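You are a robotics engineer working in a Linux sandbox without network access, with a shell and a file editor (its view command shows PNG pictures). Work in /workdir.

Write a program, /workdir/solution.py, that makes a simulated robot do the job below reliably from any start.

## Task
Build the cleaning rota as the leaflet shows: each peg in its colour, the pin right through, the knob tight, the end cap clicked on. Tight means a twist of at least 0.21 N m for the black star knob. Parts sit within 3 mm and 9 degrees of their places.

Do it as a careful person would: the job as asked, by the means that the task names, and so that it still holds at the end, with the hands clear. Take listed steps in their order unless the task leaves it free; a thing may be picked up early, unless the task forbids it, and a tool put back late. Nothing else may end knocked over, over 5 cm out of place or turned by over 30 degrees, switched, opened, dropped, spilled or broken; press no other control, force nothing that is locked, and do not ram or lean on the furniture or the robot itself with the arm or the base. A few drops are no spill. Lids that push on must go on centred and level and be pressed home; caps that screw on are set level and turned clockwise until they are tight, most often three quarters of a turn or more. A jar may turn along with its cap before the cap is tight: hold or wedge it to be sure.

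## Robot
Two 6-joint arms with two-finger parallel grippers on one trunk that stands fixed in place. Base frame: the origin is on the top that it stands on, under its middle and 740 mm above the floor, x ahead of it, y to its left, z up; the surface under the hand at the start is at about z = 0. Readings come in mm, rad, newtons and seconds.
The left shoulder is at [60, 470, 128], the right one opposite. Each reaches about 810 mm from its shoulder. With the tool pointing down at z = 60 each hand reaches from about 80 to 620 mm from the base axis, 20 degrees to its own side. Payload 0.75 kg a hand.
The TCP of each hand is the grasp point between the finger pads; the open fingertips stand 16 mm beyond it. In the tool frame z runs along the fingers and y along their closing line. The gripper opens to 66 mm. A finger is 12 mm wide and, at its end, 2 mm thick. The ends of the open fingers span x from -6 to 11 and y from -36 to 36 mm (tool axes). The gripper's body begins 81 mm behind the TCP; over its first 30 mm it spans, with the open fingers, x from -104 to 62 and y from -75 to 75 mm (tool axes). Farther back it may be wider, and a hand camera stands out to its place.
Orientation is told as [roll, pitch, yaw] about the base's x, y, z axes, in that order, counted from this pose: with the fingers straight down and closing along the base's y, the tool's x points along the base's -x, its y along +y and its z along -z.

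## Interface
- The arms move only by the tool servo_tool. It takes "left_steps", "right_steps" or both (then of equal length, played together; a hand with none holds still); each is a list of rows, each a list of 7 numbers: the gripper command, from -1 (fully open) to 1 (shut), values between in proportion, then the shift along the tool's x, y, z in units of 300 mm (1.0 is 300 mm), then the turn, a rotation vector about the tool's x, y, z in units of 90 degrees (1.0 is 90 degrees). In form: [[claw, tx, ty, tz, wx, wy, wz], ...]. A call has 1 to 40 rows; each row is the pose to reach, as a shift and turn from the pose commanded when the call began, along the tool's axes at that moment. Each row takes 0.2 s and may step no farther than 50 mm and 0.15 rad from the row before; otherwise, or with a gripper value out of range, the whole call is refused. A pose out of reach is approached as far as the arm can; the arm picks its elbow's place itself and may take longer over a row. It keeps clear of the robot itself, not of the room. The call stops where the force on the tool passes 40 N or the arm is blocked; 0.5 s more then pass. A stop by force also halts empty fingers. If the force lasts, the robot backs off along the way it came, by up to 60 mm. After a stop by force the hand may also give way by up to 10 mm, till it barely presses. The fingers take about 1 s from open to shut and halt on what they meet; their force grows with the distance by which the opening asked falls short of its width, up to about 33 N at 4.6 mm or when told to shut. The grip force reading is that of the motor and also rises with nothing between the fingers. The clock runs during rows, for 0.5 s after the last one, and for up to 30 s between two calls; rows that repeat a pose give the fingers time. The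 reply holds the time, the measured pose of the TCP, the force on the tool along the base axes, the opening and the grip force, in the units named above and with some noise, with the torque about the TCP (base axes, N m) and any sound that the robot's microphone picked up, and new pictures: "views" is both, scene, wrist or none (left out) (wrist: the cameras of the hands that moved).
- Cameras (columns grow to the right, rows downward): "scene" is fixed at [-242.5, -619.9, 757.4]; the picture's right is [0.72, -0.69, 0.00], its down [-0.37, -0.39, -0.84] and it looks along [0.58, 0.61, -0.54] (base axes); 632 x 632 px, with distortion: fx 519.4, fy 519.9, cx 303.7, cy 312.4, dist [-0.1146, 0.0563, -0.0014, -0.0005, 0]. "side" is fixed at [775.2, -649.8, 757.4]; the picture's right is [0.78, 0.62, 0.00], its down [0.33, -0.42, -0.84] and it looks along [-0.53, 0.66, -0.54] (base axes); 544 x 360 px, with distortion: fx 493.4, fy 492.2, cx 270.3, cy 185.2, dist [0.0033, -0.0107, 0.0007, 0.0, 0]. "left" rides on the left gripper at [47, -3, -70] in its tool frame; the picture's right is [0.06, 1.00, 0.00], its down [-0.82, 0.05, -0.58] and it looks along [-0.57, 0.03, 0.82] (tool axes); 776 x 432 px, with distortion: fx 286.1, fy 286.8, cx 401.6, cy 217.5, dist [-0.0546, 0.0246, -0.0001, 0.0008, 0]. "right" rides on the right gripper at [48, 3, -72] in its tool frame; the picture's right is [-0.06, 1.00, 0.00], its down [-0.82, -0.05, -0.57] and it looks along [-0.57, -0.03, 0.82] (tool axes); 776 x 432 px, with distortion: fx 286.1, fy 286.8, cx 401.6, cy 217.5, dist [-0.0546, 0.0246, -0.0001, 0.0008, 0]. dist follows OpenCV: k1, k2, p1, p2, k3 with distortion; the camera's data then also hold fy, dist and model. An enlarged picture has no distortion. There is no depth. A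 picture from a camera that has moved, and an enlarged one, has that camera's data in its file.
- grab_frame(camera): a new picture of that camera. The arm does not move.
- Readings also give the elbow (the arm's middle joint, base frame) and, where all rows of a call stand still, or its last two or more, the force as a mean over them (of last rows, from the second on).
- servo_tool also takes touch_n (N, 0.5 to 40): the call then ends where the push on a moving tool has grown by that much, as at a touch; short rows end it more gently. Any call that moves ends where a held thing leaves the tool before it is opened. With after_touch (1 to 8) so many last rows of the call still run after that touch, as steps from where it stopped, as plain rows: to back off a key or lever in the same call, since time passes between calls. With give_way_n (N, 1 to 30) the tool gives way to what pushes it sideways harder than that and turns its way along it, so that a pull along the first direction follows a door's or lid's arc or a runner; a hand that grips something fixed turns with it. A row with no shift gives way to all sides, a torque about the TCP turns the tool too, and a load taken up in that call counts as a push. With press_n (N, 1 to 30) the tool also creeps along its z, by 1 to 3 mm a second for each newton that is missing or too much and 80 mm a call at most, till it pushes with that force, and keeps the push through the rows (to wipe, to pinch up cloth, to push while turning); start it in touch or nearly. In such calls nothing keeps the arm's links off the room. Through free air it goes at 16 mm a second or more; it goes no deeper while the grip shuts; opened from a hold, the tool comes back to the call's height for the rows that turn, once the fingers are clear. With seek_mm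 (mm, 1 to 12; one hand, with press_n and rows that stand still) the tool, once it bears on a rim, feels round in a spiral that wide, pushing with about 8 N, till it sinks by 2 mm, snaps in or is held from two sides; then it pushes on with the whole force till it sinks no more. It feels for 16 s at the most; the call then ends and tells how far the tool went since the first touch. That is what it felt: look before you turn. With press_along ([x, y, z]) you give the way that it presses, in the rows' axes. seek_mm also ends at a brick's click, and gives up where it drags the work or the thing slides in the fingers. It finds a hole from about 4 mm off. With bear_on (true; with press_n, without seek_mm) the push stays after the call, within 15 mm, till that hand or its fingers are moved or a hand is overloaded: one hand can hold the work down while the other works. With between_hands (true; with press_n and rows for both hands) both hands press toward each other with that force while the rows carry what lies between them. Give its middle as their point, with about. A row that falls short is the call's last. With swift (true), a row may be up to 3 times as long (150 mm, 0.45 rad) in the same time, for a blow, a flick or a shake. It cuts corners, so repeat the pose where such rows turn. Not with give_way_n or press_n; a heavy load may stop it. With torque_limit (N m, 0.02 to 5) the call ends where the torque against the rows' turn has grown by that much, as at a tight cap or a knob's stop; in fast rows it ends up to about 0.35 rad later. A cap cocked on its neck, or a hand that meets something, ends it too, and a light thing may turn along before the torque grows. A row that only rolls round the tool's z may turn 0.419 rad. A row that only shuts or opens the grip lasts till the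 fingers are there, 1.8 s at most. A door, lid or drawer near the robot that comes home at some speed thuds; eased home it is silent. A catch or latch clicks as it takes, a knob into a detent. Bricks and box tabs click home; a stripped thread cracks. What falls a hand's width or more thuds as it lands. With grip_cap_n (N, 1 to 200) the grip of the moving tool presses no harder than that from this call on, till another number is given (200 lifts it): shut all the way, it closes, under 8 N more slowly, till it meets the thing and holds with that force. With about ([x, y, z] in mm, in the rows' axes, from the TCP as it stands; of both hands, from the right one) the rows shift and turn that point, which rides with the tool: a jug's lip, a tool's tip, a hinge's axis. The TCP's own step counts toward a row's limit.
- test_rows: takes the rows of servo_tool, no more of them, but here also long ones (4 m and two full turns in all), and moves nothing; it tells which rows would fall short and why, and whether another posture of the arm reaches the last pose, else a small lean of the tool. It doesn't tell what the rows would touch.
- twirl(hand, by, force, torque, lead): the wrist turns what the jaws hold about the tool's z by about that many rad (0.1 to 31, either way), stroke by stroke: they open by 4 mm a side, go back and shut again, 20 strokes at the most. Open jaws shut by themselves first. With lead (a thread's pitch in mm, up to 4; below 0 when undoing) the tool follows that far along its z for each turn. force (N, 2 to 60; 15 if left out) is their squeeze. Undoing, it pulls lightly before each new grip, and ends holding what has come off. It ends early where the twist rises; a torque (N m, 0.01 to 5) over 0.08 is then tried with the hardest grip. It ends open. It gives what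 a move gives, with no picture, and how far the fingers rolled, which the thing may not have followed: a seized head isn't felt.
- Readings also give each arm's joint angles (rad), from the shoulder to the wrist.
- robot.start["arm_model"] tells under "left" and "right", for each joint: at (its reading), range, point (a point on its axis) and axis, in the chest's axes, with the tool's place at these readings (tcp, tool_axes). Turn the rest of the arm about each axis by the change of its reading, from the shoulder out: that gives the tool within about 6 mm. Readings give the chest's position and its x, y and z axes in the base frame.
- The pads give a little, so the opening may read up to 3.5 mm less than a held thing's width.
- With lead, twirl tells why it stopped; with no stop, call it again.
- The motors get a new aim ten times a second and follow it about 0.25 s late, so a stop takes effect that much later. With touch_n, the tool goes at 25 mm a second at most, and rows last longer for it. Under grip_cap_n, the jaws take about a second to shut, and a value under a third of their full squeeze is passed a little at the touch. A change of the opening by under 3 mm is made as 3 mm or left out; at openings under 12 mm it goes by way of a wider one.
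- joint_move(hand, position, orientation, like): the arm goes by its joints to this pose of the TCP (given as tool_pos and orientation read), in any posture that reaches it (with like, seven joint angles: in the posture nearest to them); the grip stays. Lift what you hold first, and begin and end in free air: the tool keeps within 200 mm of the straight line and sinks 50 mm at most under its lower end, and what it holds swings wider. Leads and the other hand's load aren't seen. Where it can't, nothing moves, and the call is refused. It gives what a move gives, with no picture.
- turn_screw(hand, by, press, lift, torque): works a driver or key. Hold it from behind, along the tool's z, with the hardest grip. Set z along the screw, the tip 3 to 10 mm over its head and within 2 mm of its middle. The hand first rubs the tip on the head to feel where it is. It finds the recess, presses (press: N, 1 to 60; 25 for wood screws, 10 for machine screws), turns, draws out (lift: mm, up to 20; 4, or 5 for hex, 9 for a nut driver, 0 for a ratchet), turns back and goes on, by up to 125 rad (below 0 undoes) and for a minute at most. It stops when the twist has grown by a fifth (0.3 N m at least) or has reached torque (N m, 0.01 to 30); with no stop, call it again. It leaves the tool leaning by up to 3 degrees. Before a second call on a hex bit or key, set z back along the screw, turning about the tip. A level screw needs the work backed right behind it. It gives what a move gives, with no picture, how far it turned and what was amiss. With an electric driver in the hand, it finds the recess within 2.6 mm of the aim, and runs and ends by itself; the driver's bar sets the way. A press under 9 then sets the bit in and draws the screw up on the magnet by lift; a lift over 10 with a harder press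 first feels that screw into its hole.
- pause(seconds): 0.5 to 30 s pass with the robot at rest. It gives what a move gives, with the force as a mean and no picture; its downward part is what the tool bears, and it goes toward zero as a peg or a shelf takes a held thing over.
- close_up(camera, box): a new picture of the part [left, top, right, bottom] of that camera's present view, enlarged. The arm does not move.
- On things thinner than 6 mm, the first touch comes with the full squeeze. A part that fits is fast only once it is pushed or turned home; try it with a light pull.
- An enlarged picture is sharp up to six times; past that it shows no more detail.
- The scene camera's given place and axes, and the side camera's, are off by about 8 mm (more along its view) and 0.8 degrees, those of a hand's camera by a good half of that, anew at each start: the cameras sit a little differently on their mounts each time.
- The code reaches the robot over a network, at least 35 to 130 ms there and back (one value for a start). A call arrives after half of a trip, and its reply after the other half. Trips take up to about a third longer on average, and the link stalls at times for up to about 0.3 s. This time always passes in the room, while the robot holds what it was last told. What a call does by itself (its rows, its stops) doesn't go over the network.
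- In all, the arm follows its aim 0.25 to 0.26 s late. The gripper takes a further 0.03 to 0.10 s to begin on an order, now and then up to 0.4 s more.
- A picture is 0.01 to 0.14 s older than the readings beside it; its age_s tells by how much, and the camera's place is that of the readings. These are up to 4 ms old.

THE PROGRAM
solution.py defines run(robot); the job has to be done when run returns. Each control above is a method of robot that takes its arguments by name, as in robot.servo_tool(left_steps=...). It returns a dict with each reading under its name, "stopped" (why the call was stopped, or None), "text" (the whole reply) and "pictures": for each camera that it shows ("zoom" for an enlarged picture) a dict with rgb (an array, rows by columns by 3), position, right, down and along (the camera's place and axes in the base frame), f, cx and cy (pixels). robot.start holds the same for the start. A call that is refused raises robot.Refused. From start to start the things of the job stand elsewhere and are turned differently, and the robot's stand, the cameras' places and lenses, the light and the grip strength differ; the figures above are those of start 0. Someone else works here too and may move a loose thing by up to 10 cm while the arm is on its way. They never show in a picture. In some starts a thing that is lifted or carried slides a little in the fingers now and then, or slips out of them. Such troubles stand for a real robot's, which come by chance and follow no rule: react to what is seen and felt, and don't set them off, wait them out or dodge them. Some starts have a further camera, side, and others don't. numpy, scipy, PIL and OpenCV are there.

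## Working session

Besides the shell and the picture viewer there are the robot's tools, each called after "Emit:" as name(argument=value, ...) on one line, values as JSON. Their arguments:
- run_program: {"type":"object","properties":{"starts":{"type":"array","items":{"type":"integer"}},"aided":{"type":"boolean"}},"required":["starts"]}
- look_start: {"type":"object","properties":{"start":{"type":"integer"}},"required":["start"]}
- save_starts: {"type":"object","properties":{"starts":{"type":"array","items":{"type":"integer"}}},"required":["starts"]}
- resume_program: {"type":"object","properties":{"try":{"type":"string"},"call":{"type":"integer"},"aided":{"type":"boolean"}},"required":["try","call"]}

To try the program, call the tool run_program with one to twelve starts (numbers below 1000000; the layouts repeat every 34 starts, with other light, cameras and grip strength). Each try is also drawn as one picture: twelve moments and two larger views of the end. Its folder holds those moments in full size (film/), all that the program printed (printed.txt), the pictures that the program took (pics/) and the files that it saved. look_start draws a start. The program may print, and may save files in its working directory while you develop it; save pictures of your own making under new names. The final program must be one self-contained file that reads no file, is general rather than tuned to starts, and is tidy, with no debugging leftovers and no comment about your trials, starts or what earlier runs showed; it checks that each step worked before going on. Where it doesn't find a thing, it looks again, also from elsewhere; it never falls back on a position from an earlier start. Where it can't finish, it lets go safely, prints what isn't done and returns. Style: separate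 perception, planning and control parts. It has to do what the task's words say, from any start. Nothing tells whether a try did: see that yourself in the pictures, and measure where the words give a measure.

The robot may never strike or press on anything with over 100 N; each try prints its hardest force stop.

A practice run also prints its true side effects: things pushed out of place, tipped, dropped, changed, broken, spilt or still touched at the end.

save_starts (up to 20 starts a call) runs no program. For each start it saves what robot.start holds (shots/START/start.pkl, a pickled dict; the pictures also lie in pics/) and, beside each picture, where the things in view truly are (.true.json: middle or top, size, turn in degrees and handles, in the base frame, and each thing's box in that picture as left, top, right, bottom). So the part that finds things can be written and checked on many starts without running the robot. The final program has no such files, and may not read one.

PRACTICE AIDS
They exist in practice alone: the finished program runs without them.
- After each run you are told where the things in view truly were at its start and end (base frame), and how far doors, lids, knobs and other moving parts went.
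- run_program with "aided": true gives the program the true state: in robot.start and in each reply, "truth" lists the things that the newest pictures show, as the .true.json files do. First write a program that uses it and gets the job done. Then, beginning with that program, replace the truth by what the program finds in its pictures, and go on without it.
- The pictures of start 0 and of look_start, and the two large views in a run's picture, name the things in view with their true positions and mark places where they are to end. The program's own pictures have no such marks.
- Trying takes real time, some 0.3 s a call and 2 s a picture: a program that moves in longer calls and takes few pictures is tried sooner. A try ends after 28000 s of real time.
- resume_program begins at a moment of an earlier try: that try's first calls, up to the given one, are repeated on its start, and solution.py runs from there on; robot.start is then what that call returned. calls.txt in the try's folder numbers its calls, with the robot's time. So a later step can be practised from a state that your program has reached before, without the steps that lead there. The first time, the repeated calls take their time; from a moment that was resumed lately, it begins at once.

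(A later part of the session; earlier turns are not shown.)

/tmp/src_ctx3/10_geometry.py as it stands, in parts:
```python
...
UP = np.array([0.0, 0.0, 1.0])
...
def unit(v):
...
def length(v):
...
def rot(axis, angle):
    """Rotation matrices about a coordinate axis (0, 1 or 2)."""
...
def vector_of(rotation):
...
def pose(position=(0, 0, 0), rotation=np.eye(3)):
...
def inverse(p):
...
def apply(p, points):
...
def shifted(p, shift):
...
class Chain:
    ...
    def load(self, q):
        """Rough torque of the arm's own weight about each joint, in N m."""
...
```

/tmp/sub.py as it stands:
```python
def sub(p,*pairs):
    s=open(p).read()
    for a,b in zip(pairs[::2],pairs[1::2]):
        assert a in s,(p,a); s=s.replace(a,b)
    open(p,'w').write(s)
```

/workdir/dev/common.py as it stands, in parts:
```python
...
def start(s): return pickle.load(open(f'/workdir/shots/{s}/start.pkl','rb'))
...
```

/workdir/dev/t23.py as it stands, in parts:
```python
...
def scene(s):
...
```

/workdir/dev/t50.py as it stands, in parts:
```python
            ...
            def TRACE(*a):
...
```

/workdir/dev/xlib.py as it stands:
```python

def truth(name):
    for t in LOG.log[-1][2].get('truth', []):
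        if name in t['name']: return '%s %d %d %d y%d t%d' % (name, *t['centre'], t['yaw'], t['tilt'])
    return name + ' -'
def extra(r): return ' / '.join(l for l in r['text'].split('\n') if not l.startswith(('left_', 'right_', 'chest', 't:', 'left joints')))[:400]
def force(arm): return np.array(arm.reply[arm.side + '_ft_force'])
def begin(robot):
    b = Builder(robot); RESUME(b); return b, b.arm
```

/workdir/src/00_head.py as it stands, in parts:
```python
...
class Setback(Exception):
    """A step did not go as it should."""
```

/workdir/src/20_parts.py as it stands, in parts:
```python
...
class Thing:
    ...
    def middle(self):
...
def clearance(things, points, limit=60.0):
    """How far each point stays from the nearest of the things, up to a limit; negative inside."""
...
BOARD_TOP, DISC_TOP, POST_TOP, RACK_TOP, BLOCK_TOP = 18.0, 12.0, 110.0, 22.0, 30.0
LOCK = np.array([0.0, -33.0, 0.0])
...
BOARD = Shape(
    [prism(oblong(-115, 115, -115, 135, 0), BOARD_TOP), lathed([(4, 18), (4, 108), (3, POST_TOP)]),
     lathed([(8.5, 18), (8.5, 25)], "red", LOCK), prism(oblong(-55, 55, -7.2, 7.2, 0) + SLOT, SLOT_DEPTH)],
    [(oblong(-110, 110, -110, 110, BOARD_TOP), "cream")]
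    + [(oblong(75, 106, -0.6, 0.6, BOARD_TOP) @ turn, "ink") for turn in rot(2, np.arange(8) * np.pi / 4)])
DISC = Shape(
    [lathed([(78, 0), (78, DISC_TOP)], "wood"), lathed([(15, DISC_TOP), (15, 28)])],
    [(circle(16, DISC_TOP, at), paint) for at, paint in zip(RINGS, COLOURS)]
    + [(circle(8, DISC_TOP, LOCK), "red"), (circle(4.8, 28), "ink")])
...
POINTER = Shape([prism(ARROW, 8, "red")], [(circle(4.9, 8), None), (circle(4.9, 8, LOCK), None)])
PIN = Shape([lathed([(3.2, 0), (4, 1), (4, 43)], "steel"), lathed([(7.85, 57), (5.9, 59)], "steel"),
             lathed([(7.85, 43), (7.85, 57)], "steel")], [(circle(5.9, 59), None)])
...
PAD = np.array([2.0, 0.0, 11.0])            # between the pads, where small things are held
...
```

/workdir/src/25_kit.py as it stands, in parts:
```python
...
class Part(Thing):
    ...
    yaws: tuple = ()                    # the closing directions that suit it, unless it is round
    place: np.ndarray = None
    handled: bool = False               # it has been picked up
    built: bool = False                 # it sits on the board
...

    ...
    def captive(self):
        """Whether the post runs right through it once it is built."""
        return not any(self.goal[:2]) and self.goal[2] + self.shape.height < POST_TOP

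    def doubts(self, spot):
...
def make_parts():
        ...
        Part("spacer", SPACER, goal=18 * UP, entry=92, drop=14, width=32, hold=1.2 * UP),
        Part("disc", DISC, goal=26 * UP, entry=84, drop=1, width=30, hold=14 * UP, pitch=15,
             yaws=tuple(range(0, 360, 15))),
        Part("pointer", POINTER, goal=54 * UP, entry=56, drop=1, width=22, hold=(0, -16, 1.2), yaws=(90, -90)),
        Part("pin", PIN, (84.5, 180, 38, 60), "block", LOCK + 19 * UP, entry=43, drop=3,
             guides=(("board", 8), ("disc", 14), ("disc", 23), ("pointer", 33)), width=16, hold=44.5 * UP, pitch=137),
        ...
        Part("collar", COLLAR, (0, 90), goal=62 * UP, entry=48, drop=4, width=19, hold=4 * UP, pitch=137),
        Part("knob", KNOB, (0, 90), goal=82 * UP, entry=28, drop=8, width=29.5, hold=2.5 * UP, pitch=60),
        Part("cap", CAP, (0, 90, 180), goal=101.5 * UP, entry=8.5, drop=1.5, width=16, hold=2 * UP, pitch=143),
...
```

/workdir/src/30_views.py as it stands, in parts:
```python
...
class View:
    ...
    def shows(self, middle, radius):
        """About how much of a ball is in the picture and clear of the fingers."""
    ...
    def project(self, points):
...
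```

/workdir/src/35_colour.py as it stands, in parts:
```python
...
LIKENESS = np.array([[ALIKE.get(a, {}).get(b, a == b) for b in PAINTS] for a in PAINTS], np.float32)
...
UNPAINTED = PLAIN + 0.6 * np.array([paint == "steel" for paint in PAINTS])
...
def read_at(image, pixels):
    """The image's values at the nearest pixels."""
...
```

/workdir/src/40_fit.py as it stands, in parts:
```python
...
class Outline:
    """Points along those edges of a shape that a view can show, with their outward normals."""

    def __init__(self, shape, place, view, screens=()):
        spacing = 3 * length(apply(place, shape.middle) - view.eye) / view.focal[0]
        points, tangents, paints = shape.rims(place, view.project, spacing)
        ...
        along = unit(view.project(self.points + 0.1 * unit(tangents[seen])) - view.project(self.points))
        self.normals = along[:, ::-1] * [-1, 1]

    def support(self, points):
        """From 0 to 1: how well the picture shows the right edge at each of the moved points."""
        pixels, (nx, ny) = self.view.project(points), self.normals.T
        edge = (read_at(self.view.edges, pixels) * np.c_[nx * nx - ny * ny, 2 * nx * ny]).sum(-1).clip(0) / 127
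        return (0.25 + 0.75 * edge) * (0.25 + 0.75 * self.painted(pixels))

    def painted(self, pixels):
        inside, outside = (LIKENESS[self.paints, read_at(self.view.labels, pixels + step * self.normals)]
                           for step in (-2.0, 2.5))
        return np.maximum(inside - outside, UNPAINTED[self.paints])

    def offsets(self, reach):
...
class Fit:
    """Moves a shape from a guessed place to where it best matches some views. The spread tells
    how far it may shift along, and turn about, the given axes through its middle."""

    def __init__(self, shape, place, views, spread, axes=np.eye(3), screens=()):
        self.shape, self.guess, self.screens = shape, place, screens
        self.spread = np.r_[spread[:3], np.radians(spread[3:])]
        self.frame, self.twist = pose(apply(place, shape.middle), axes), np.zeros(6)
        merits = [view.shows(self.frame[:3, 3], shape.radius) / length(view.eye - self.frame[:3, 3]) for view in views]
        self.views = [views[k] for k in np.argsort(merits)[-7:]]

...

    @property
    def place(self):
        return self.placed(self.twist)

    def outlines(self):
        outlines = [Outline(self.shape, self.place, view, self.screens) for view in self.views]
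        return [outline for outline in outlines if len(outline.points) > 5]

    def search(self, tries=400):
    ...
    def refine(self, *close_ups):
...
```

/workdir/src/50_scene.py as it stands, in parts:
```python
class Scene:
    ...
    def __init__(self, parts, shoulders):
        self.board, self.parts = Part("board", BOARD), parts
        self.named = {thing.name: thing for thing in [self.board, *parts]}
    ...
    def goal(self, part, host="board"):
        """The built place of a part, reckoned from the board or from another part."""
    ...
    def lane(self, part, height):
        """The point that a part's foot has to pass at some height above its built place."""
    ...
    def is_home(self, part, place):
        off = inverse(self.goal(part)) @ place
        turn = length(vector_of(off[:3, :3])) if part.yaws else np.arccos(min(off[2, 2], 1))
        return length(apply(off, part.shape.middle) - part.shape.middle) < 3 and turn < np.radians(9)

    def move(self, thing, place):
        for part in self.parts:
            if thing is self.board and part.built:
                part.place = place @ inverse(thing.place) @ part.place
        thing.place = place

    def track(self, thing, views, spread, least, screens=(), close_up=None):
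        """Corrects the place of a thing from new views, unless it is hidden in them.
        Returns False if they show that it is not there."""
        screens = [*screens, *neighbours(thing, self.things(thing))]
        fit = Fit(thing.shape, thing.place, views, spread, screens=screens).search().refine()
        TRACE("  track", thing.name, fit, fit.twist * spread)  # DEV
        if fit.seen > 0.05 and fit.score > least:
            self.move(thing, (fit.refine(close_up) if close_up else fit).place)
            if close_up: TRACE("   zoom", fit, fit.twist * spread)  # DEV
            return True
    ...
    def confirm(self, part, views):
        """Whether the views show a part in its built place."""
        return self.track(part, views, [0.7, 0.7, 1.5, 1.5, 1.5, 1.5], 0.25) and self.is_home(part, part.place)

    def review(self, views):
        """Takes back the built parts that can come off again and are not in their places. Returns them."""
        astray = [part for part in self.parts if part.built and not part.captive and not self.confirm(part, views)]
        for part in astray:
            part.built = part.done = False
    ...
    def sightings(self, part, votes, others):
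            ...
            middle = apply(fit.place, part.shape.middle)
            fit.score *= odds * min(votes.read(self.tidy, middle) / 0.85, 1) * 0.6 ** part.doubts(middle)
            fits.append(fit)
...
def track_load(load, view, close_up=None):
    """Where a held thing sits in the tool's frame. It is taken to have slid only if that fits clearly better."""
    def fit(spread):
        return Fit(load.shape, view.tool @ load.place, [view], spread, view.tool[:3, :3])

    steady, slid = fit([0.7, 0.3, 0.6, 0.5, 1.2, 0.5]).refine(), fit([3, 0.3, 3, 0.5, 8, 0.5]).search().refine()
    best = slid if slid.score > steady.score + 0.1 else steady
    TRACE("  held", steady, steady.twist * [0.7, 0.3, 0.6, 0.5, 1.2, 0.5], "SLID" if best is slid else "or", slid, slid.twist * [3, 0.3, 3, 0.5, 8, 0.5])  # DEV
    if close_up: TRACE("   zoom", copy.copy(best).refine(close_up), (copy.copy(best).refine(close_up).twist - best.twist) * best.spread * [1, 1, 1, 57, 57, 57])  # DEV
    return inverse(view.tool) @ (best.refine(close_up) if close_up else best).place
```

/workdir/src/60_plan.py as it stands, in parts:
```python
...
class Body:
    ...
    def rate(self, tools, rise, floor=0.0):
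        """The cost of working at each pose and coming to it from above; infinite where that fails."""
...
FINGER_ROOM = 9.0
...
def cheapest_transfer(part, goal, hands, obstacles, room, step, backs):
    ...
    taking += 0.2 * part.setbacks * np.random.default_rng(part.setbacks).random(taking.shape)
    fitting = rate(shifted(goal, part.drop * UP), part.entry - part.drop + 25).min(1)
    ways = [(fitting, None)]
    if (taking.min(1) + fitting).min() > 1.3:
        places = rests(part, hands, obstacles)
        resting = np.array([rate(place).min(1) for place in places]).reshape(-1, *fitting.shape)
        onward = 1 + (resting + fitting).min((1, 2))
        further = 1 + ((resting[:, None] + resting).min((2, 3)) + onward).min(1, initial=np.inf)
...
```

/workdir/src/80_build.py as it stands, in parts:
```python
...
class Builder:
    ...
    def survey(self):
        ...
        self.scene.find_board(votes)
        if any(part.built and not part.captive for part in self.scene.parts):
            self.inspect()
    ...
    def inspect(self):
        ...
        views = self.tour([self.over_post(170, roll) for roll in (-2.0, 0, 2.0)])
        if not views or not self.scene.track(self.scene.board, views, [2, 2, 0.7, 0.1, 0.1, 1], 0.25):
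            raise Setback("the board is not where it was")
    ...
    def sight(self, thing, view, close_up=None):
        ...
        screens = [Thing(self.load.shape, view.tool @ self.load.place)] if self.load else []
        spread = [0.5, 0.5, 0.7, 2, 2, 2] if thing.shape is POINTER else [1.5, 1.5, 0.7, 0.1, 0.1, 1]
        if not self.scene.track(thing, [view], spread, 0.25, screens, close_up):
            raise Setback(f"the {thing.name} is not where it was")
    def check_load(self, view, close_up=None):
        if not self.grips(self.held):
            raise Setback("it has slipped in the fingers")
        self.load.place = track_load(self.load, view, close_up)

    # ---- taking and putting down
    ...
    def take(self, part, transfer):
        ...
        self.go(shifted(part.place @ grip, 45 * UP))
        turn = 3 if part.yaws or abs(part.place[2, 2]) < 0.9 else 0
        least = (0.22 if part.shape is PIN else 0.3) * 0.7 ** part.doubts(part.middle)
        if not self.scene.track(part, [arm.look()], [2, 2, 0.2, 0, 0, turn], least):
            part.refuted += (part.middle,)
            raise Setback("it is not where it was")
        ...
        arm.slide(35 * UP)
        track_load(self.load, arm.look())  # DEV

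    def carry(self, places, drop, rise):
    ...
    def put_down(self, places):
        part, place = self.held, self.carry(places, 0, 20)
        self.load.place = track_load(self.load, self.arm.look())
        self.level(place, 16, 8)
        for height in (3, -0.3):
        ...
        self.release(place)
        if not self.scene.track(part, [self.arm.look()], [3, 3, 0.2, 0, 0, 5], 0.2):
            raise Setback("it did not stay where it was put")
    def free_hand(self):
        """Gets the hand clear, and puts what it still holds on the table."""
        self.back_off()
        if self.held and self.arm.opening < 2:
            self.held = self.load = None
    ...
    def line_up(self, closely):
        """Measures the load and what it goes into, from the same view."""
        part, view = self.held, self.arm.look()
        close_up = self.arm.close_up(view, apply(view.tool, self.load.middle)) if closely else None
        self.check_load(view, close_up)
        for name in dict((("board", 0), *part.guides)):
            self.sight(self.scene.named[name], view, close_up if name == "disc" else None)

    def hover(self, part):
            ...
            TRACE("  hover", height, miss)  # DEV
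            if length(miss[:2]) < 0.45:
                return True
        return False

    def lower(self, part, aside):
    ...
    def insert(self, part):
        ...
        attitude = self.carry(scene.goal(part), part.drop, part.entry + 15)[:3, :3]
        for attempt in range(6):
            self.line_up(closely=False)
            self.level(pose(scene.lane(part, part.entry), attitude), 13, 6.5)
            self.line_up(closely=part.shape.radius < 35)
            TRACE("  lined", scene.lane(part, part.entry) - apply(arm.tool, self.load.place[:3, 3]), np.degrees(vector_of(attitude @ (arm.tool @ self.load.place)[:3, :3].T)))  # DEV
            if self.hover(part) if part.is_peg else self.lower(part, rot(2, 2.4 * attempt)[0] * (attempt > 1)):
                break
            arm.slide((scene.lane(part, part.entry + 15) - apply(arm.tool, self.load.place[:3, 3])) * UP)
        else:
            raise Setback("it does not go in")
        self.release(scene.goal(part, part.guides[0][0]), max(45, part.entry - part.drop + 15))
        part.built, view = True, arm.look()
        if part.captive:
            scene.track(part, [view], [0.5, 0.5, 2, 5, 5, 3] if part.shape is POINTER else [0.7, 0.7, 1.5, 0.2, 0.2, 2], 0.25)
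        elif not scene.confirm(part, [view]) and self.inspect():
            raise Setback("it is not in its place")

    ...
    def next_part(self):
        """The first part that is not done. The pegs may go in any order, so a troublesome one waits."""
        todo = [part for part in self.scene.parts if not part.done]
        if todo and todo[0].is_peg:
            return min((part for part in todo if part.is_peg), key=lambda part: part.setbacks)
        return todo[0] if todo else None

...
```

```bash
cd /workdir/dev; python3 - <<'E'
from sub import sub
sub('../src/25_kit.py',
'''    place: np.ndarray = None
''','''    play: tuple = (0.7, 0.7, 1.5, 1.5, 1.5, 1.5)    # how it may shift and turn (degrees) once it is built
    place: np.ndarray = None
''',
'''        """Whether the post runs right through it once it is built."""
        return not any(self.goal[:2]) and self.goal[2] + self.shape.height < POST_TOP
''','''        """Whether it goes in too deep to be jolted out again."""
        return self.entry > 20
''',
'''        Part("disc", DISC, goal=26 * UP, entry=84, drop=1, width=30, hold=14 * UP, pitch=15,
             yaws=tuple(range(0, 360, 15))),
        Part("pointer", POINTER, goal=54 * UP, entry=56, drop=1, width=22, hold=(0, -16, 1.2), yaws=(90, -90)),
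''','''        Part("disc", DISC, goal=26 * UP, entry=84, drop=1, width=29, hold=14 * UP, pitch=15,
             yaws=tuple(np.arange(22.5, 360, 45)), play=(0.8, 0.8, 0.7, 0.2, 0.2, 2.5)),
        Part("pointer", POINTER, goal=54 * UP, entry=56, drop=1, width=22, hold=(0, -16, 1.2), yaws=(90, -90),
             play=(0.6, 0.6, 1, 3.5, 1.5, 3.5)),
''',
'entry=43, drop=3,','entry=43, drop=2,',
'width=29.5, hold=2.5 * UP, pitch=60),','width=29, hold=2.5 * UP, pitch=60,\n             play=(0.5, 0.5, 3, 1, 1, 0)),')
sub('../src/40_fit.py',
'''    def __init__(self, shape, place, view, screens=()):
''','''    def __init__(self, shape, place, view, screens=(), lenient=False):
''',
'''        self.normals = along[:, ::-1] * [-1, 1]
''','''        self.normals = along[:, ::-1] * [-1, 1]
        if lenient:
            plain = (np.minimum(*self.sides(view.project(self.points))) < 0.5) | (UNPAINTED[self.paints] > 0)
            self.points, self.paints, self.normals = self.points[plain], self.paints[plain], self.normals[plain]

    def sides(self, pixels):
        """How like each edge's paint the picture is just inside and just outside of it."""
        return [LIKENESS[self.paints, read_at(self.view.labels, pixels + step * self.normals)] for step in (-2.0, 2.5)]
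''',
'''        inside, outside = (LIKENESS[self.paints, read_at(self.view.labels, pixels + step * self.normals)]
                           for step in (-2.0, 2.5))
        return np.maximum(inside - outside, UNPAINTED[self.paints])
''','''        return np.maximum(np.subtract(*self.sides(pixels)), UNPAINTED[self.paints])
''',
'''    how far it may shift along, and turn about, the given axes through its middle."""

    def __init__(self, shape, place, views, spread, axes=np.eye(3), screens=()):
        self.shape, self.guess, self.screens = shape, place, screens
        self.spread = np.r_[spread[:3], np.radians(spread[3:])]
        self.frame, self.twist = pose(apply(place, shape.middle), axes), np.zeros(6)
        merits = [view.shows(self.frame[:3, 3], shape.radius) / length(view.eye - self.frame[:3, 3]) for view in views]
''','''    how far it may shift along, and turn about, the axes of a frame, by default one at its middle.
    A lenient fit leaves out the edges that lie before something of the same colour."""

    def __init__(self, shape, place, views, spread, frame=None, screens=(), lenient=False):
        self.shape, self.guess, self.screens, self.lenient = shape, place, screens, lenient
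        self.spread, middle = np.r_[spread[:3], np.radians(spread[3:])], apply(place, shape.middle)
        self.frame, self.twist = pose(middle) if frame is None else frame, np.zeros(6)
        merits = [view.shows(middle, shape.radius) / length(view.eye - middle) for view in views]
''',
'Outline(self.shape, self.place, view, self.screens)','Outline(self.shape, self.place, view, self.screens, self.lenient)')
sub('../src/50_scene.py',
'Part("board", BOARD), parts','Part("board", BOARD, play=(1.5, 1.5, 0.7, 0.1, 0.1, 1)), parts',
'''        off = inverse(self.goal(part)) @ place
        turn = length(vector_of(off[:3, :3])) if part.yaws else np.arccos(min(off[2, 2], 1))
        return length(apply(off, part.shape.middle) - part.shape.middle) < 3 and turn < np.radians(9)
''','''        """Whether a part at this place sits in or on what takes it."""
        off = inverse(self.goal(part, part.host)) @ place
        *aside, above = apply(off, part.shape.middle) - part.shape.middle
        return (np.hypot(*aside) < 3 + 4 * part.captive and -3 < above < 3 + part.drop * part.captive
                and off[2, 2] > 0.95 and (not part.yaws or abs(off[0, 0]) > 0.95))
''',
'''            if thing is self.board and part.built:
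''','''            if part.built and thing.name in ("board", part.host):
''',
'''    def track(self, thing, views, spread, least, screens=(), close_up=None):
''','''    def track(self, thing, views, least=0.25, screens=(), close_up=None):
''',
'''        fit = Fit(thing.shape, thing.place, views, spread, screens=screens).search().refine()
        TRACE("  track", thing.name, fit, fit.twist * spread)  # DEV
''','''        if thing.built or thing is self.board:
            spread, frame, wider = np.array(thing.play), thing.place, 3
        else:
            turn = 3 if thing.yaws or abs(thing.place[2, 2]) < 0.9 else 0
            spread, frame, wider = np.array([2, 2, 0.2, 0, 0, turn]), None, [3, 3, 1, 0, 0, 3]
        near, far = (Fit(thing.shape, thing.place, views, spread * scale, frame, screens).search().refine()
                     for scale in (1, wider))
        fit = far if far.score > near.score + 0.08 and far.seen > 0.5 * near.seen else near
        TRACE("  track", thing.name, "FAR" * (fit is far), fit, fit.twist * fit.spread * [1, 1, 1, 57, 57, 57])  # DEV
''',
'''TRACE("   zoom", fit, fit.twist * spread)  # DEV''','''TRACE("   zoom", fit, fit.twist * fit.spread * [1, 1, 1, 57, 57, 57])  # DEV''',
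'self.track(part, views, [0.7, 0.7, 1.5, 1.5, 1.5, 1.5], 0.25) and','self.track(part, views) and',
'''        """Takes back the built parts that can come off again and are not in their places. Returns them."""
        astray = [part for part in self.parts if part.built and not part.captive and not self.confirm(part, views)]
''','''        """Follows the built parts, and takes back those that have not stayed in their places. Returns these."""
        astray = [part for part in self.parts
                  if part.built and not self.confirm(part, views) and not (part.captive and part.done)]
''',
'''            fit.score *= odds * min(''','''            if 0.3 < place[2, 2] < 0.95 and clearance(set(others) - set(self.fixed), apply(place, top.corners)).min() > 6:
                odds /= 2       # it would lean on nothing
            fit.score *= odds * min(''',
'''    """Where a held thing sits in the tool's frame. It is taken to have slid only if that fits clearly better."""
    def fit(spread):
        return Fit(load.shape, view.tool @ load.place, [view], spread, view.tool[:3, :3])

    steady, slid = fit([0.7, 0.3, 0.6, 0.5, 1.2, 0.5]).refine(), fit([3, 0.3, 3, 0.5, 8, 0.5]).search().refine()
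    best = slid if slid.score > steady.score + 0.1 else steady
    TRACE("  held", steady, steady.twist * [0.7, 0.3, 0.6, 0.5, 1.2, 0.5], "SLID" if best is slid else "or", slid, slid.twist * [3, 0.3, 3, 0.5, 8, 0.5])  # DEV
''','''    """Corrects where a held thing sits in the tool's frame. Returns False if it has clearly slid."""
    def fit(spread):
        return Fit(load.shape, view.tool @ load.place, [view], spread, view.tool @ pose(PAD), lenient=True)

    steady = fit([0.7, 0.3, 0.6, 0.5, 1.2, 0.5]).refine()
    slid = fit([3, 0.3, 3, 0.5, 8, 4 if load.shape is DISC else 0.5]).search().refine()
    best = slid if slid.score > steady.score + 0.1 + 0.005 * slid.twist @ slid.twist else steady
    TRACE("  held", steady, steady.twist * steady.spread * [1, 1, 1, 57, 57, 57], "SLID" if best is slid else "or", slid, slid.twist * slid.spread * [1, 1, 1, 57, 57, 57])  # DEV
''',
'''    return inverse(view.tool) @ (best.refine(close_up) if close_up else best).place''',
'''    load.place = inverse(view.tool) @ (best.refine(close_up) if close_up else best).place
    return best is steady''')
sub('../src/25_kit.py','''    @property
    def captive''','''    @property
    def host(self):
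        return self.guides[0][0]

    @property
    def captive''')
sub('../src/60_plan.py','''    fitting = rate(shifted(goal, part.drop * UP), part.entry - part.drop + 25).min(1)
''','''    fitting = rate(shifted(goal, part.drop * UP), part.entry - part.drop + 25).min(1)
    if part.is_peg or part.shape is PIN:
        # Seen from straight behind, the head hides how the stem points.
        slant = np.arccos(grips[0, :, 2, :3] @ unit(hands[0].mount[:3, 3] - PAD))
        fitting += 0.5 * np.exp(-(slant / 0.22) ** 2)
''')
sub('../src/80_build.py',
'''        if any(part.built and not part.captive for part in self.scene.parts):''','''        if any(part.built for part in self.scene.parts):''',
'self.scene.track(self.scene.board, views, [2, 2, 0.7, 0.1, 0.1, 1], 0.25)','self.scene.track(self.scene.board, views)',
'''        spread = [0.5, 0.5, 0.7, 2, 2, 2] if thing.shape is POINTER else [1.5, 1.5, 0.7, 0.1, 0.1, 1]
        if not self.scene.track(thing, [view], spread, 0.25, screens, close_up):''','''        if not self.scene.track(thing, [view], screens=screens, close_up=close_up):''',
'''        if not self.grips(self.held):
            raise Setback("it has slipped in the fingers")
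        self.load.place = track_load(self.load, view, close_up)
''','''        """Measures how the load sits in the fingers. Returns False if it has slid."""
        if not self.grips(self.held):
            raise Setback("it has slipped in the fingers")
        return track_load(self.load, view, close_up)
''',
'''        turn = 3 if part.yaws or abs(part.place[2, 2]) < 0.9 else 0
        least = (0.22 if part.shape is PIN else 0.3) * 0.7 ** part.doubts(part.middle)
        if not self.scene.track(part, [arm.look()], [2, 2, 0.2, 0, 0, turn], least):
''','''        least = (0.4 if part.shape is PIN else 0.33) * 0.75 ** part.doubts(part.middle)
        if not self.scene.track(part, [arm.look()], least):
''',
'''        track_load(self.load, arm.look())  # DEV
''','''        self.check_load(arm.look())
''',
'''        self.load.place = track_load(self.load, self.arm.look())
''','''        track_load(self.load, self.arm.look())
''',
'self.scene.track(part, [self.arm.look()], [3, 3, 0.2, 0, 0, 5], 0.2)','self.scene.track(part, [self.arm.look()])',
'''        """Measures the load and what it goes into, from the same view."""''','''        """Measures the load and what it goes into, from the same view. Returns False if the load has slid."""''',
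'''        self.check_load(view, close_up)
        for name in dict((("board", 0), *part.guides)):
            self.sight(self.scene.named[name], view, close_up if name == "disc" else None)
''','''        if not self.check_load(view, close_up):
            return False
        for name in dict((("board", 0), *part.guides)):
            self.sight(self.scene.named[name], view, close_up if name == "disc" else None)
        return True
''',
'''            if length(miss[:2]) < 0.45:
                return True
''','''            if length(miss[:2]) < 0.45:
                if part.drop < 10: TRACE("  in", self.arm.approach(self.load.place[:3, 3], self.scene.lane(part, part.drop)))
                return True
''',
'''        for attempt in range(6):
            self.line_up(closely=False)
            self.level(pose(scene.lane(part, part.entry), attitude), 13, 6.5)
            self.line_up(closely=part.shape.radius < 35)
            TRACE("  lined", scene.lane(part, part.entry) - apply(arm.tool, self.load.place[:3, 3]), np.degrees(vector_of(attitude @ (arm.tool @ self.load.place)[:3, :3].T)))  # DEV
            if self.hover(part) if part.is_peg else self.lower(part, rot(2, 2.4 * attempt)[0] * (attempt > 1)):
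                break
            arm.slide((scene.lane(part, part.entry + 15) - apply(arm.tool, self.load.place[:3, 3])) * UP)
        else:
            raise Setback("it does not go in")
        self.release(scene.goal(part, part.guides[0][0]), max(45, part.entry - part.drop + 15))
        part.built, view = True, arm.look()
        if part.captive:
            scene.track(part, [view], [0.5, 0.5, 2, 5, 5, 3] if part.shape is POINTER else [0.7, 0.7, 1.5, 0.2, 0.2, 2], 0.25)
        elif not scene.confirm(part, [view]) and self.inspect():
''','''        for attempt in range(8):
            if self.line_up(closely=False):
                self.level(pose(scene.lane(part, part.entry), attitude), 13, 6.5)
                if self.line_up(closely=part.shape.radius < 35) and (
                        TRACE("  lined", scene.lane(part, part.entry) - apply(arm.tool, self.load.place[:3, 3]), np.degrees(vector_of(attitude @ (arm.tool @ self.load.place)[:3, :3].T))) or  # DEV
                        (self.hover(part) if part.is_peg else self.lower(part, rot(2, 2.4 * attempt)[0] * (attempt > 1)))):
                    break
                arm.slide((scene.lane(part, part.entry + 15) - apply(arm.tool, self.load.place[:3, 3])) * UP)
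            self.level(pose(scene.lane(part, part.entry), attitude), 22 + 6 * (attempt % 2))
        else:
            raise Setback("it does not go in")
        self.release(scene.goal(part, part.host), max(45, part.entry - part.drop + 15))
        part.built = True
        if not scene.confirm(part, [arm.look()]) and self.inspect():
''',
'''        """The first part that is not done. The pegs may go in any order, so a troublesome one waits."""
''','''        """The first part that is not done. The pegs go in so that the disc stays balanced; a troublesome one waits."""
''',
'''            return min((part for part in todo if part.is_peg), key=lambda part: part.setbacks)
''','''            weight = LOCK / 2 + sum(part.goal for part in self.scene.parts if part.is_peg and part.done)
            return min((part for part in todo if part.is_peg),
                       key=lambda part: (part.setbacks > 1, length((weight + part.goal)[:2])))
''')
E
grep -n "Fit(" ../src/*.py | cut -c1-150; cat > xa.py <<'E'
_mp = make_parts
def make_parts():
    P = _mp(); held = int(LOG.start['pictures']['left']['f'] * 10) % 2
    TRACE('VARIANT left 0', 'held' if held else 'drop')
    for p in P:
        if p.is_peg and held: p.drop = 1.5
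    return P
E
python3 -c "
from common import *
print([(s,int(start(s)['pictures']['left']['f']*10)%2) for s in range(34)])"
```

```text
../src/50_scene.py:60:        near, far = (Fit(thing.shape, thing.place, views, spread * scale, frame, screens).search().refine()
../src/50_scene.py:112:            fit = Fit(part.shape, place, votes.views, [2.5, 2.5, 0.4, 0, 0, 250 / part.shape.radius],
../src/50_scene.py:206:        return Fit(load.shape, view.tool @ load.place, [view], spread, view.tool @ pose(PAD), lenient=True)
[(0, 1), (1, 1), (2, 1), (3, 1), (4, 1), (5, 1), (6, 1), (7, 1), (8, 1), (9, 1), (10, 1), (11, 1), (12, 1), (13, 1), (14, 1), (15, 1), (16, 1), (17, 1), (18, 1), (19, 1), (20, 1), (21, 1), (22, 1), (23, 1), (24, 1), (25, 1), (26, 1), (27, 1), (28, 1), (29, 1), (30, 1), (31, 1), (32, 1), (33, 1)]
```

```bash
cd /workdir/dev; sed -i "s/\['left'\]\['f'\]/['scene']['f']/" xa.py; python3 -c "
from common import *
print([s for s in range(34) if int(start(s)['pictures']['scene']['f']*10)%2])"; python3 - <<'E'
from sub import sub
sub('../src/80_build.py','''        self.back_off()
        if self.held and''','''        if not self.held and self.arm.asked_opening < self.arm.opening - 3:
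            self.arm.set_fingers(self.arm.opening + FINGER_ROOM)
        self.back_off()
        if self.held and''')
E
cd ..; bash dev/build.sh dev/trace.py dev/xlib.py dev/xa.py
```

```text
[2, 7, 12, 18, 20, 21, 27, 29, 31]
1865 solution.py
```

Emit:
run_program(starts=[0,2,4,5,7,12], aided=true)

```text
start 0: the program ran to its end; ended at 1910 s after 950 calls; force stops 0; side effects: rt peg white on the floor; picture: runs/020_start0/film.png
truly, at the start (base frame, mm): rota board middle [328.0, 367.0, 55.0], turned -89.0 degrees; flat spacer middle [160.0, -46.0, 4.0], turned -175.0 degrees; rota disc middle [236.0, 622.0, 14.0], turned -61.0 degrees; red room peg middle [321.0, 72.0, 26.0], turned -90.0 degrees; orange room peg middle [369.0, 118.0, 26.0], turned -90.0 degrees; yellow room peg middle [321.0, 164.0, 26.0], turned -90.0 degrees; green room peg middle [333.0, -40.0, 20.0], turned 119.0 degrees; blue room peg middle [369.0, 72.0, 26.0], turned -90.0 degrees; purple room peg middle [267.0, 210.0, 20.0], turned 39.0 degrees; black room peg middle [320.0, 207.0, 20.0], turned 96.0 degrees; white room peg middle [369.0, 26.0, 26.0], turned -90.0 degrees; red pointer middle [430.0, 675.0, 4.0], turned -118.0 degrees; lock pin middle [415.0, -35.0, 7.0], turned 80.0 degrees; tall collar middle [251.0, 167.0, 10.0], turned -4.0 degrees; title plate middle [430.0, 124.0, 31.0], turned -90.0 degrees; black star knob middle [226.0, 53.0, 8.0], turned 11.0 degrees
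truly, at the end (base frame, mm): rota board middle [327.0, 371.0, 55.0], turned -91.0 degrees; flat spacer middle [317.0, 371.0, 22.0], turned -59.0 degrees; rota disc middle [317.0, 370.0, 40.0], turned -95.0 degrees; red room peg middle [266.0, 397.0, 42.0], turned -107.0 degrees; orange room peg middle [204.0, 605.0, 11.0], turned 110.0 degrees; yellow room peg middle [320.0, 165.0, 26.0], turned -90.0 degrees; green room peg middle [163.0, 350.0, 11.0], turned 86.0 degrees; blue room peg middle [300.0, 408.0, 49.0], turned 85.0 degrees; purple room peg middle [335.0, 315.0, 42.0], turned 53.0 degrees; black room peg middle [329.0, 563.0, 11.0], turned 150.0 degrees; white room peg middle [1327.0, 101.0, -729.0], turned -18.0 degrees; red pointer middle [293.0, 375.0, 56.0], turned -100.0 degrees; lock pin middle [285.0, 375.0, 48.0], turned -63.0 degrees; tall collar middle [251.0, 167.0, 10.0], turned -4.0 degrees; title plate middle [430.0, 124.0, 31.0], turned -90.0 degrees; black star knob middle [226.0, 53.0, 8.0], turned 11.0 degrees
spacer: it is not where it was
black peg: it is not in its place
white peg: the fingers missed it
white peg: the fingers cannot get at it
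red peg: it is not in its place
red peg: the fingers missed it
orange peg: it has slipped in the fingers
    r = gufunc(a, b, signature=signature)
    raise LinAlgError("Singular matrix")
numpy.linalg.LinAlgError: Singular matrix

start 2: the program ran to its end; ended at 1239 s after 698 calls; force stops 0; side effects: none; picture: runs/020_start2/film.png
truly, at the start (base frame, mm): rota board middle [352.0, 108.0, 55.0], turned -79.0 degrees; flat spacer middle [578.0, -200.0, 4.0], turned -2.0 degrees; rota disc middle [253.0, 359.0, 14.0], turned 105.0 degrees; red room peg middle [321.0, -178.0, 26.0], turned -90.0 degrees; orange room peg middle [369.0, -132.0, 26.0], turned -90.0 degrees; yellow room peg middle [167.0, -42.0, 20.0], turned -128.0 degrees; green room peg middle [264.0, -89.0, 20.0], turned 48.0 degrees; blue room peg middle [369.0, -178.0, 26.0], turned -90.0 degrees; purple room peg middle [220.0, -103.0, 20.0], turned 101.0 degrees; black room peg middle [369.0, -86.0, 26.0], turned -90.0 degrees; white room peg middle [360.0, -279.0, 10.0], turned -6.0 degrees; red pointer middle [410.0, 352.0, 4.0], turned -142.0 degrees; lock pin middle [422.0, -323.0, 7.0], turned -133.0 degrees; tall collar middle [160.0, 167.0, 10.0], turned -14.0 degrees; title plate middle [467.0, -107.0, 31.0], turned -106.0 degrees; black star knob middle [194.0, -202.0, 8.0], turned -70.0 degrees
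truly, at the end (base frame, mm): rota board middle [352.0, 108.0, 55.0], turned -79.0 degrees; flat spacer middle [342.0, 105.0, 22.0], turned -58.0 degrees; rota disc middle [343.0, 105.0, 40.0], turned -87.0 degrees; red room peg middle [321.0, -178.0, 26.0], turned -90.0 degrees; orange room peg middle [369.0, -132.0, 26.0], turned -90.0 degrees; yellow room peg middle [167.0, -42.0, 20.0], turned -128.0 degrees; green room peg middle [264.0, -89.0, 20.0], turned 48.0 degrees; blue room peg middle [369.0, -178.0, 26.0], turned -90.0 degrees; purple room peg middle [220.0, -103.0, 20.0], turned 101.0 degrees; black room peg middle [369.0, -86.0, 26.0], turned -90.0 degrees; white room peg middle [360.0, -279.0, 10.0], turned -6.0 degrees; red pointer middle [336.0, 129.0, 56.0], turned -165.0 degrees; lock pin middle [132.0, 56.0, 7.0], turned 86.0 degrees; tall collar middle [160.0, 167.0, 10.0], turned -14.0 degrees; title plate middle [467.0, -107.0, 31.0], turned -106.0 degrees; black star knob middle [194.0, -202.0, 8.0], turned -70.0 degrees
pointer: it is not where it was
pin: it does not go in
pin: it does not go in
pin: it does not go in
Not done: pin, red peg, orange peg, yellow peg, green peg, blue peg, purple peg, black peg, white peg, collar, knob, cap, plate

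start 4: the program ran to its end; ended at 491 s after 206 calls; force stops 0; side effects: none; picture: runs/020_start4/film.png
truly, at the start (base frame, mm): rota board middle [340.0, 143.0, 55.0], turned -88.0 degrees; flat spacer middle [126.0, -131.0, 4.0], turned -12.0 degrees; rota disc middle [259.0, 415.0, 14.0], turned 49.0 degrees; red room peg middle [190.0, -122.0, 20.0], turned 108.0 degrees; orange room peg middle [373.0, -72.0, 26.0], turned -87.0 degrees; yellow room peg middle [323.0, -29.0, 26.0], turned -87.0 degrees; green room peg middle [185.0, -193.0, 20.0], turned -59.0 degrees; blue room peg middle [375.0, -118.0, 26.0], turned -87.0 degrees; purple room peg middle [325.0, -75.0, 26.0], turned -87.0 degrees; black room peg middle [416.0, -16.0, 10.0], turned 92.0 degrees; white room peg middle [239.0, -113.0, 20.0], turned -7.0 degrees; red pointer middle [581.0, 398.0, 4.0], turned -103.0 degrees; lock pin middle [402.0, -230.0, 35.0], turned -89.0 degrees; tall collar middle [85.0, 53.0, 10.0], turned 103.0 degrees; title plate middle [458.0, -68.0, 31.0], turned -87.0 degrees; black star knob middle [100.0, -36.0, 8.0], turned -105.0 degrees
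truly, at the end (base frame, mm): rota board middle [341.0, 142.0, 55.0], turned -88.0 degrees; flat spacer middle [331.0, 142.0, 22.0], turned -30.0 degrees; rota disc middle [260.0, 417.0, 14.0], turned 48.0 degrees; red room peg middle [190.0, -122.0, 20.0], turned 108.0 degrees; orange room peg middle [373.0, -72.0, 26.0], turned -87.0 degrees; yellow room peg middle [323.0, -29.0, 26.0], turned -87.0 degrees; green room peg middle [185.0, -193.0, 20.0], turned -59.0 degrees; blue room peg middle [375.0, -118.0, 26.0], turned -87.0 degrees; purple room peg middle [325.0, -75.0, 26.0], turned -87.0 degrees; black room peg middle [416.0, -16.0, 10.0], turned 92.0 degrees; white room peg middle [239.0, -113.0, 20.0], turned -7.0 degrees; red pointer middle [581.0, 398.0, 4.0], turned -103.0 degrees; lock pin middle [402.0, -230.0, 35.0], turned -89.0 degrees; tall collar middle [85.0, 53.0, 10.0], turned 103.0 degrees; title plate middle [458.0, -68.0, 31.0], turned -87.0 degrees; black star knob middle [100.0, -36.0, 8.0], turned -105.0 degrees
spacer: it is not where it was
spacer: it is not in its place
spacer: the fingers missed it
Not done: spacer, disc, pointer, pin, red peg, orange peg, yellow peg, green peg, blue peg, purple peg, black peg, white peg, collar, knob, cap, plate

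start 5: the program ran to its end; ended at 3212 s after 1521 calls; force stops 1, the hardest at 48 N; side effects: rt peg orange on the floor; picture: runs/020_start5/film.png
truly, at the start (base frame, mm): rota board middle [335.0, 250.0, 55.0], turned -90.0 degrees; flat spacer middle [140.0, 269.0, 4.0], turned 118.0 degrees; rota disc middle [303.0, 579.0, 14.0], turned -154.0 degrees; red room peg middle [321.0, -28.0, 26.0], turned -90.0 degrees; orange room peg middle [369.0, 18.0, 26.0], turned -90.0 degrees; yellow room peg middle [315.0, 105.0, 20.0], turned 149.0 degrees; green room peg middle [214.0, -65.0, 20.0], turned -71.0 degrees; blue room peg middle [369.0, -28.0, 26.0], turned -90.0 degrees; purple room peg middle [215.0, 7.0, 10.0], turned 111.0 degrees; black room peg middle [417.0, 98.0, 20.0], turned 40.0 degrees; white room peg middle [263.0, -41.0, 20.0], turned 104.0 degrees; red pointer middle [476.0, 466.0, 4.0], turned -162.0 degrees; lock pin middle [332.0, -184.0, 7.0], turned -91.0 degrees; tall collar middle [484.0, -167.0, 10.0], turned -173.0 degrees; title plate middle [470.0, 55.0, 31.0], turned -87.0 degrees; black star knob middle [152.0, 93.0, 8.0], turned -119.0 degrees
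truly, at the end (base frame, mm): rota board middle [336.0, 249.0, 55.0], turned -90.0 degrees; flat spacer middle [326.0, 249.0, 22.0], turned 154.0 degrees; rota disc middle [327.0, 248.0, 40.0], turned -93.0 degrees; red room peg middle [319.0, 464.0, 20.0], turned -128.0 degrees; orange room peg middle [-1303.0, 1590.0, -729.0], turned 129.0 degrees; yellow room peg middle [299.0, 121.0, 11.0], turned -79.0 degrees; green room peg middle [129.0, -19.0, 20.0], turned -155.0 degrees; blue room peg middle [274.0, 274.0, 42.0], turned -7.0 degrees; purple room peg middle [288.0, 598.0, 20.0], turned 97.0 degrees; white room peg middle [448.0, 384.0, 11.0], turned -178.0 degrees; red pointer middle [302.0, 252.0, 56.0], turned -97.0 degrees; lock pin middle [294.0, 252.0, 48.0], turned -154.0 degrees; tall collar middle [484.0, -167.0, 10.0], turned -173.0 degrees; title plate middle [470.0, 55.0, 31.0], turned -87.0 degrees; black star knob middle [152.0, 93.0, 8.0], turned -119.0 degrees; end cap middle [470.0, 396.0, 8.0], turned -81.0 degrees
white peg: it is not where it was
purple peg: not everything has stayed in its place
white peg: the fingers missed it
red peg: the disc is not where it was
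red peg: stopped in row 2 (left hand): the force on the tool passed its limit at 48 N (the readings are from after the stop); the commanded pose is now the measured one
orange peg: it is not where it was
orange peg: it is not where it was
black peg: the fingers missed it
black peg: the disc is not where it was
yellow peg: the fingers cannot get at it
yellow peg: the fingers cannot get at it
purple peg: the disc is not where it was
green peg: the disc is not where it was
green peg: the disc is not where it was
red peg: the disc is not where it was
Not done: red peg, orange peg, yellow peg, green peg, purple peg, black peg, white peg, collar, knob, cap, plate

start 7: the program ran to its end; ended at 3386 s after 1635 calls; force stops 0; side effects: none; picture: runs/020_start7/film.png
truly, at the start (base frame, mm): rota board middle [204.0, 171.0, 55.0], turned 165.0 degrees; flat spacer middle [117.0, -68.0, 4.0], turned 36.0 degrees; rota disc middle [261.0, 439.0, 14.0], turned 16.0 degrees; red room peg middle [321.0, -128.0, 26.0], turned -90.0 degrees; orange room peg middle [369.0, -82.0, 26.0], turned -90.0 degrees; yellow room peg middle [209.0, -47.0, 20.0], turned 178.0 degrees; green room peg middle [328.0, -280.0, 20.0], turned 71.0 degrees; blue room peg middle [369.0, -128.0, 26.0], turned -90.0 degrees; purple room peg middle [321.0, -82.0, 26.0], turned -90.0 degrees; black room peg middle [369.0, -36.0, 26.0], turned -90.0 degrees; white room peg middle [377.0, -223.0, 10.0], turned 179.0 degrees; red pointer middle [510.0, 434.0, 4.0], turned 38.0 degrees; lock pin middle [549.0, -205.0, 7.0], turned 102.0 degrees; tall collar middle [462.0, -253.0, 10.0], turned 117.0 degrees; title plate middle [456.0, -49.0, 31.0], turned -96.0 degrees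; black star knob middle [250.0, -141.0, 8.0], turned -105.0 degrees
truly, at the end (base frame, mm): rota board middle [204.0, 171.0, 55.0], turned 165.0 degrees; flat spacer middle [206.0, 181.0, 22.0], turned 77.0 degrees; rota disc middle [207.0, 181.0, 40.0], turned 163.0 degrees; red room peg middle [174.0, 8.0, 20.0], turned -41.0 degrees; orange room peg middle [147.0, 30.0, 11.0], turned -74.0 degrees; yellow room peg middle [312.0, 367.0, 20.0], turned -67.0 degrees; green room peg middle [187.0, -66.0, 20.0], turned -55.0 degrees; blue room peg middle [127.0, -21.0, 20.0], turned 106.0 degrees; purple room peg middle [97.0, -96.0, 20.0], turned 165.0 degrees; black room peg middle [369.0, 51.0, 20.0], turned -84.0 degrees; white room peg middle [248.0, -8.0, 20.0], turned 25.0 degrees; red pointer middle [214.0, 204.0, 57.0], turned 160.0 degrees; lock pin middle [217.0, 212.0, 48.0], turned 155.0 degrees; tall collar middle [462.0, -253.0, 10.0], turned 117.0 degrees; title plate middle [456.0, -49.0, 31.0], turned -96.0 degrees; black star knob middle [250.0, -141.0, 8.0], turned -105.0 degrees
purple peg: the disc is not where it was
solution.py:1116: RuntimeWarning: invalid value encountered in arccos
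  slant = np.arccos(tools[..., 2, :3] @ unit(self.hand.mount[:3, 3] - PAD))
purple peg: the disc is not where it was
black peg: the disc is not where it was
blue peg: the disc is not where it was
blue peg: the disc is not where it was
white peg: the disc is not where it was
white peg: the disc is not where it was
red peg: the disc is not where it was
red peg: the disc is not where it was
orange peg: the fingers missed it
orange peg: the disc is not where it was
black peg: the disc is not where it was
yellow peg: the disc is not where it was
yellow peg: the disc is not where it was
green peg: the disc is not where it was
green peg: the disc is not where it was
Not done: red peg, orange peg, yellow peg, green peg, blue peg, purple peg, black peg, white peg, collar, knob, cap, plate

start 12: the program ran to its end; ended at 3487 s after 1649 calls; force stops 1, the hardest at 44 N; side effects: none; picture: runs/020_start12/film.png
truly, at the start (base frame, mm): rota board middle [361.0, 151.0, 55.0], turned -90.0 degrees; flat spacer middle [479.0, -283.0, 4.0], turned 89.0 degrees; rota disc middle [305.0, 441.0, 14.0], turned 102.0 degrees; red room peg middle [321.0, -128.0, 26.0], turned -90.0 degrees; orange room peg middle [369.0, -82.0, 26.0], turned -90.0 degrees; yellow room peg middle [272.0, -36.0, 20.0], turned 86.0 degrees; green room peg middle [209.0, -239.0, 20.0], turned -14.0 degrees; blue room peg middle [369.0, -128.0, 26.0], turned -90.0 degrees; purple room peg middle [207.0, 0.0, 20.0], turned -49.0 degrees; black room peg middle [359.0, 7.0, 20.0], turned -81.0 degrees; white room peg middle [358.0, -224.0, 10.0], turned -10.0 degrees; red pointer middle [435.0, 374.0, 4.0], turned 161.0 degrees; lock pin middle [540.0, -153.0, 7.0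], turned 10.0 degrees; tall collar middle [85.0, -35.0, 10.0], turned 61.0 degrees; title plate middle [469.0, -71.0, 31.0], turned -96.0 degrees; black star knob middle [216.0, -160.0, 8.0], turned -42.0 degrees
truly, at the end (base frame, mm): rota board middle [362.0, 150.0, 55.0], turned -90.0 degrees; flat spacer middle [352.0, 150.0, 22.0], turned 159.0 degrees; rota disc middle [352.0, 149.0, 40.0], turned -94.0 degrees; red room peg middle [141.0, 79.0, 11.0], turned -16.0 degrees; orange room peg middle [38.0, 52.0, 10.0], turned -162.0 degrees; yellow room peg middle [404.0, 124.0, 42.0], turned 143.0 degrees; green room peg middle [339.0, 208.0, 58.0], turned 40.0 degrees; blue room peg middle [128.0, -111.0, 20.0], turned -119.0 degrees; purple room peg middle [384.0, 166.0, 48.0], turned -14.0 degrees; black room peg middle [129.0, 203.0, 20.0], turned -82.0 degrees; white room peg middle [39.0, 145.0, 20.0], turned -109.0 degrees; red pointer middle [328.0, 153.0, 57.0], turned -97.0 degrees; lock pin middle [319.0, 153.0, 48.0], turned -107.0 degrees; tall collar middle [85.0, -35.0, 10.0], turned 61.0 degrees; title plate middle [469.0, -71.0, 31.0], turned -96.0 degrees; black star knob middle [216.0, -160.0, 8.0], turned -42.0 degrees
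spacer: it is not in its place
pin: it does not go in
white peg: it is not in its place
white peg: the disc is not where it was
blue peg: the disc is not where it was
red peg: the fingers missed it
red peg: it is not in its place
orange peg: the disc is not where it was
orange peg: it is not in its place
black peg: it is not in its place
black peg: the disc is not where it was
yellow peg: it is not in its place
yellow peg: it is not where it was
blue peg: there is no free way
purple peg: stopped in row 5 (left hand): the force on the tool passed its limit at 44 N (the readings are from after the stop); the commanded pose is now the measured one
purple peg: it is not where it was
Not done: red peg, orange peg, yellow peg, green peg, blue peg, purple peg, black peg, white peg, collar, knob, cap, plate
```

```bash
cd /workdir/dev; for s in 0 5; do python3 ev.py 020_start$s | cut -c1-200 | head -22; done
```

```text
== 020_start0
0 variant L0 | 49 spacer L0
51 SETBACK spacer it is not where it was
104 spacer L0 | 136 disc L0 | 166 pointer L15 | 205 pin R-87> | 224 pin L53 | 264 white L0
   299 [l z77 w30] disc(1) 0 1 0 4 0
310 green L-15
   328 [l z80 w30] disc(1) 1 -1 0 -6 0; pin(1) 0 6 0 11 3
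338 red L0 | 365 blue L0 | 384 black L0
   401 [l z78 w30] disc(1) -1 0 0 5 0; red(1) 88 38 -18 -85 19; blue(1) 17 6 7 5 83; white(1) 154 195 -22 46 98; pin(1) 0 -7 0 17 0
401 SOUND thud
   402 [l z123 w30] red(1) 17 32 -13 -88 71; white(1) 604 -27 -734 34 12
402 SOUND thud
   403 [l z123 w30] white(1) 168 -448 -11 88 -26
   404 [l z170 w66] white(1) 28 -8 -4 -176 6
412 SETBACK black peg it is not in its place
473 white L0
482 SETBACK white peg the fingers missed it
542 SETBACK white peg the fingers cannot get at it
602 red L87> | 620 red L53
647 SETBACK red peg it is not in its place
708 red L137>
716 SETBACK red peg the fingers missed it
== 020_start5
0 variant L0 | 49 spacer L0 | 88 disc L0 | 119 pointer L0 | 146 pin R-87> | 166 pin L53 | 194 white L0
197 SETBACK white peg it is not where it was
259 white R-87> | 279 white L53
   298 [l z82 w30] disc(1) -1 -2 0 -4 0
309 green L0
   329 [l z76 w30] disc(1) 0 2 0 6 0; white(1) -3 7 1 -1 0
340 red L-15
   356 [l z78 w30] disc(1) 0 -1 0 -2 0; green(1) -53 41 -5 -176 117; white(1) -28 9 9 -38 98
   357 [l z124 w30] green(1) -4 11 -8 105 -27; white(1) -14 1 -2 11 -8
358 blue L-15 | 378 black L0
   396 [l z77 w30] white(1) -8 -1 0 6 0
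398 yellow L0 | 416 orange L0
   451 [l z77 w31] disc(1) 0 -1 0 -3 0; yellow(1) -5 -53 -10 -103 68
   452 [l z122 w31] yellow(1) 0 -21 -21 -144 22
453 purple L53
493 SETBACK purple peg not everything has stayed in its place
553 white L0
562 SETBACK white peg the fingers missed it
621 red L-0
632 SETBACK red peg the disc is not where it was
   633 [l z157 w20] red(1) 1 -1 67 0 0
```

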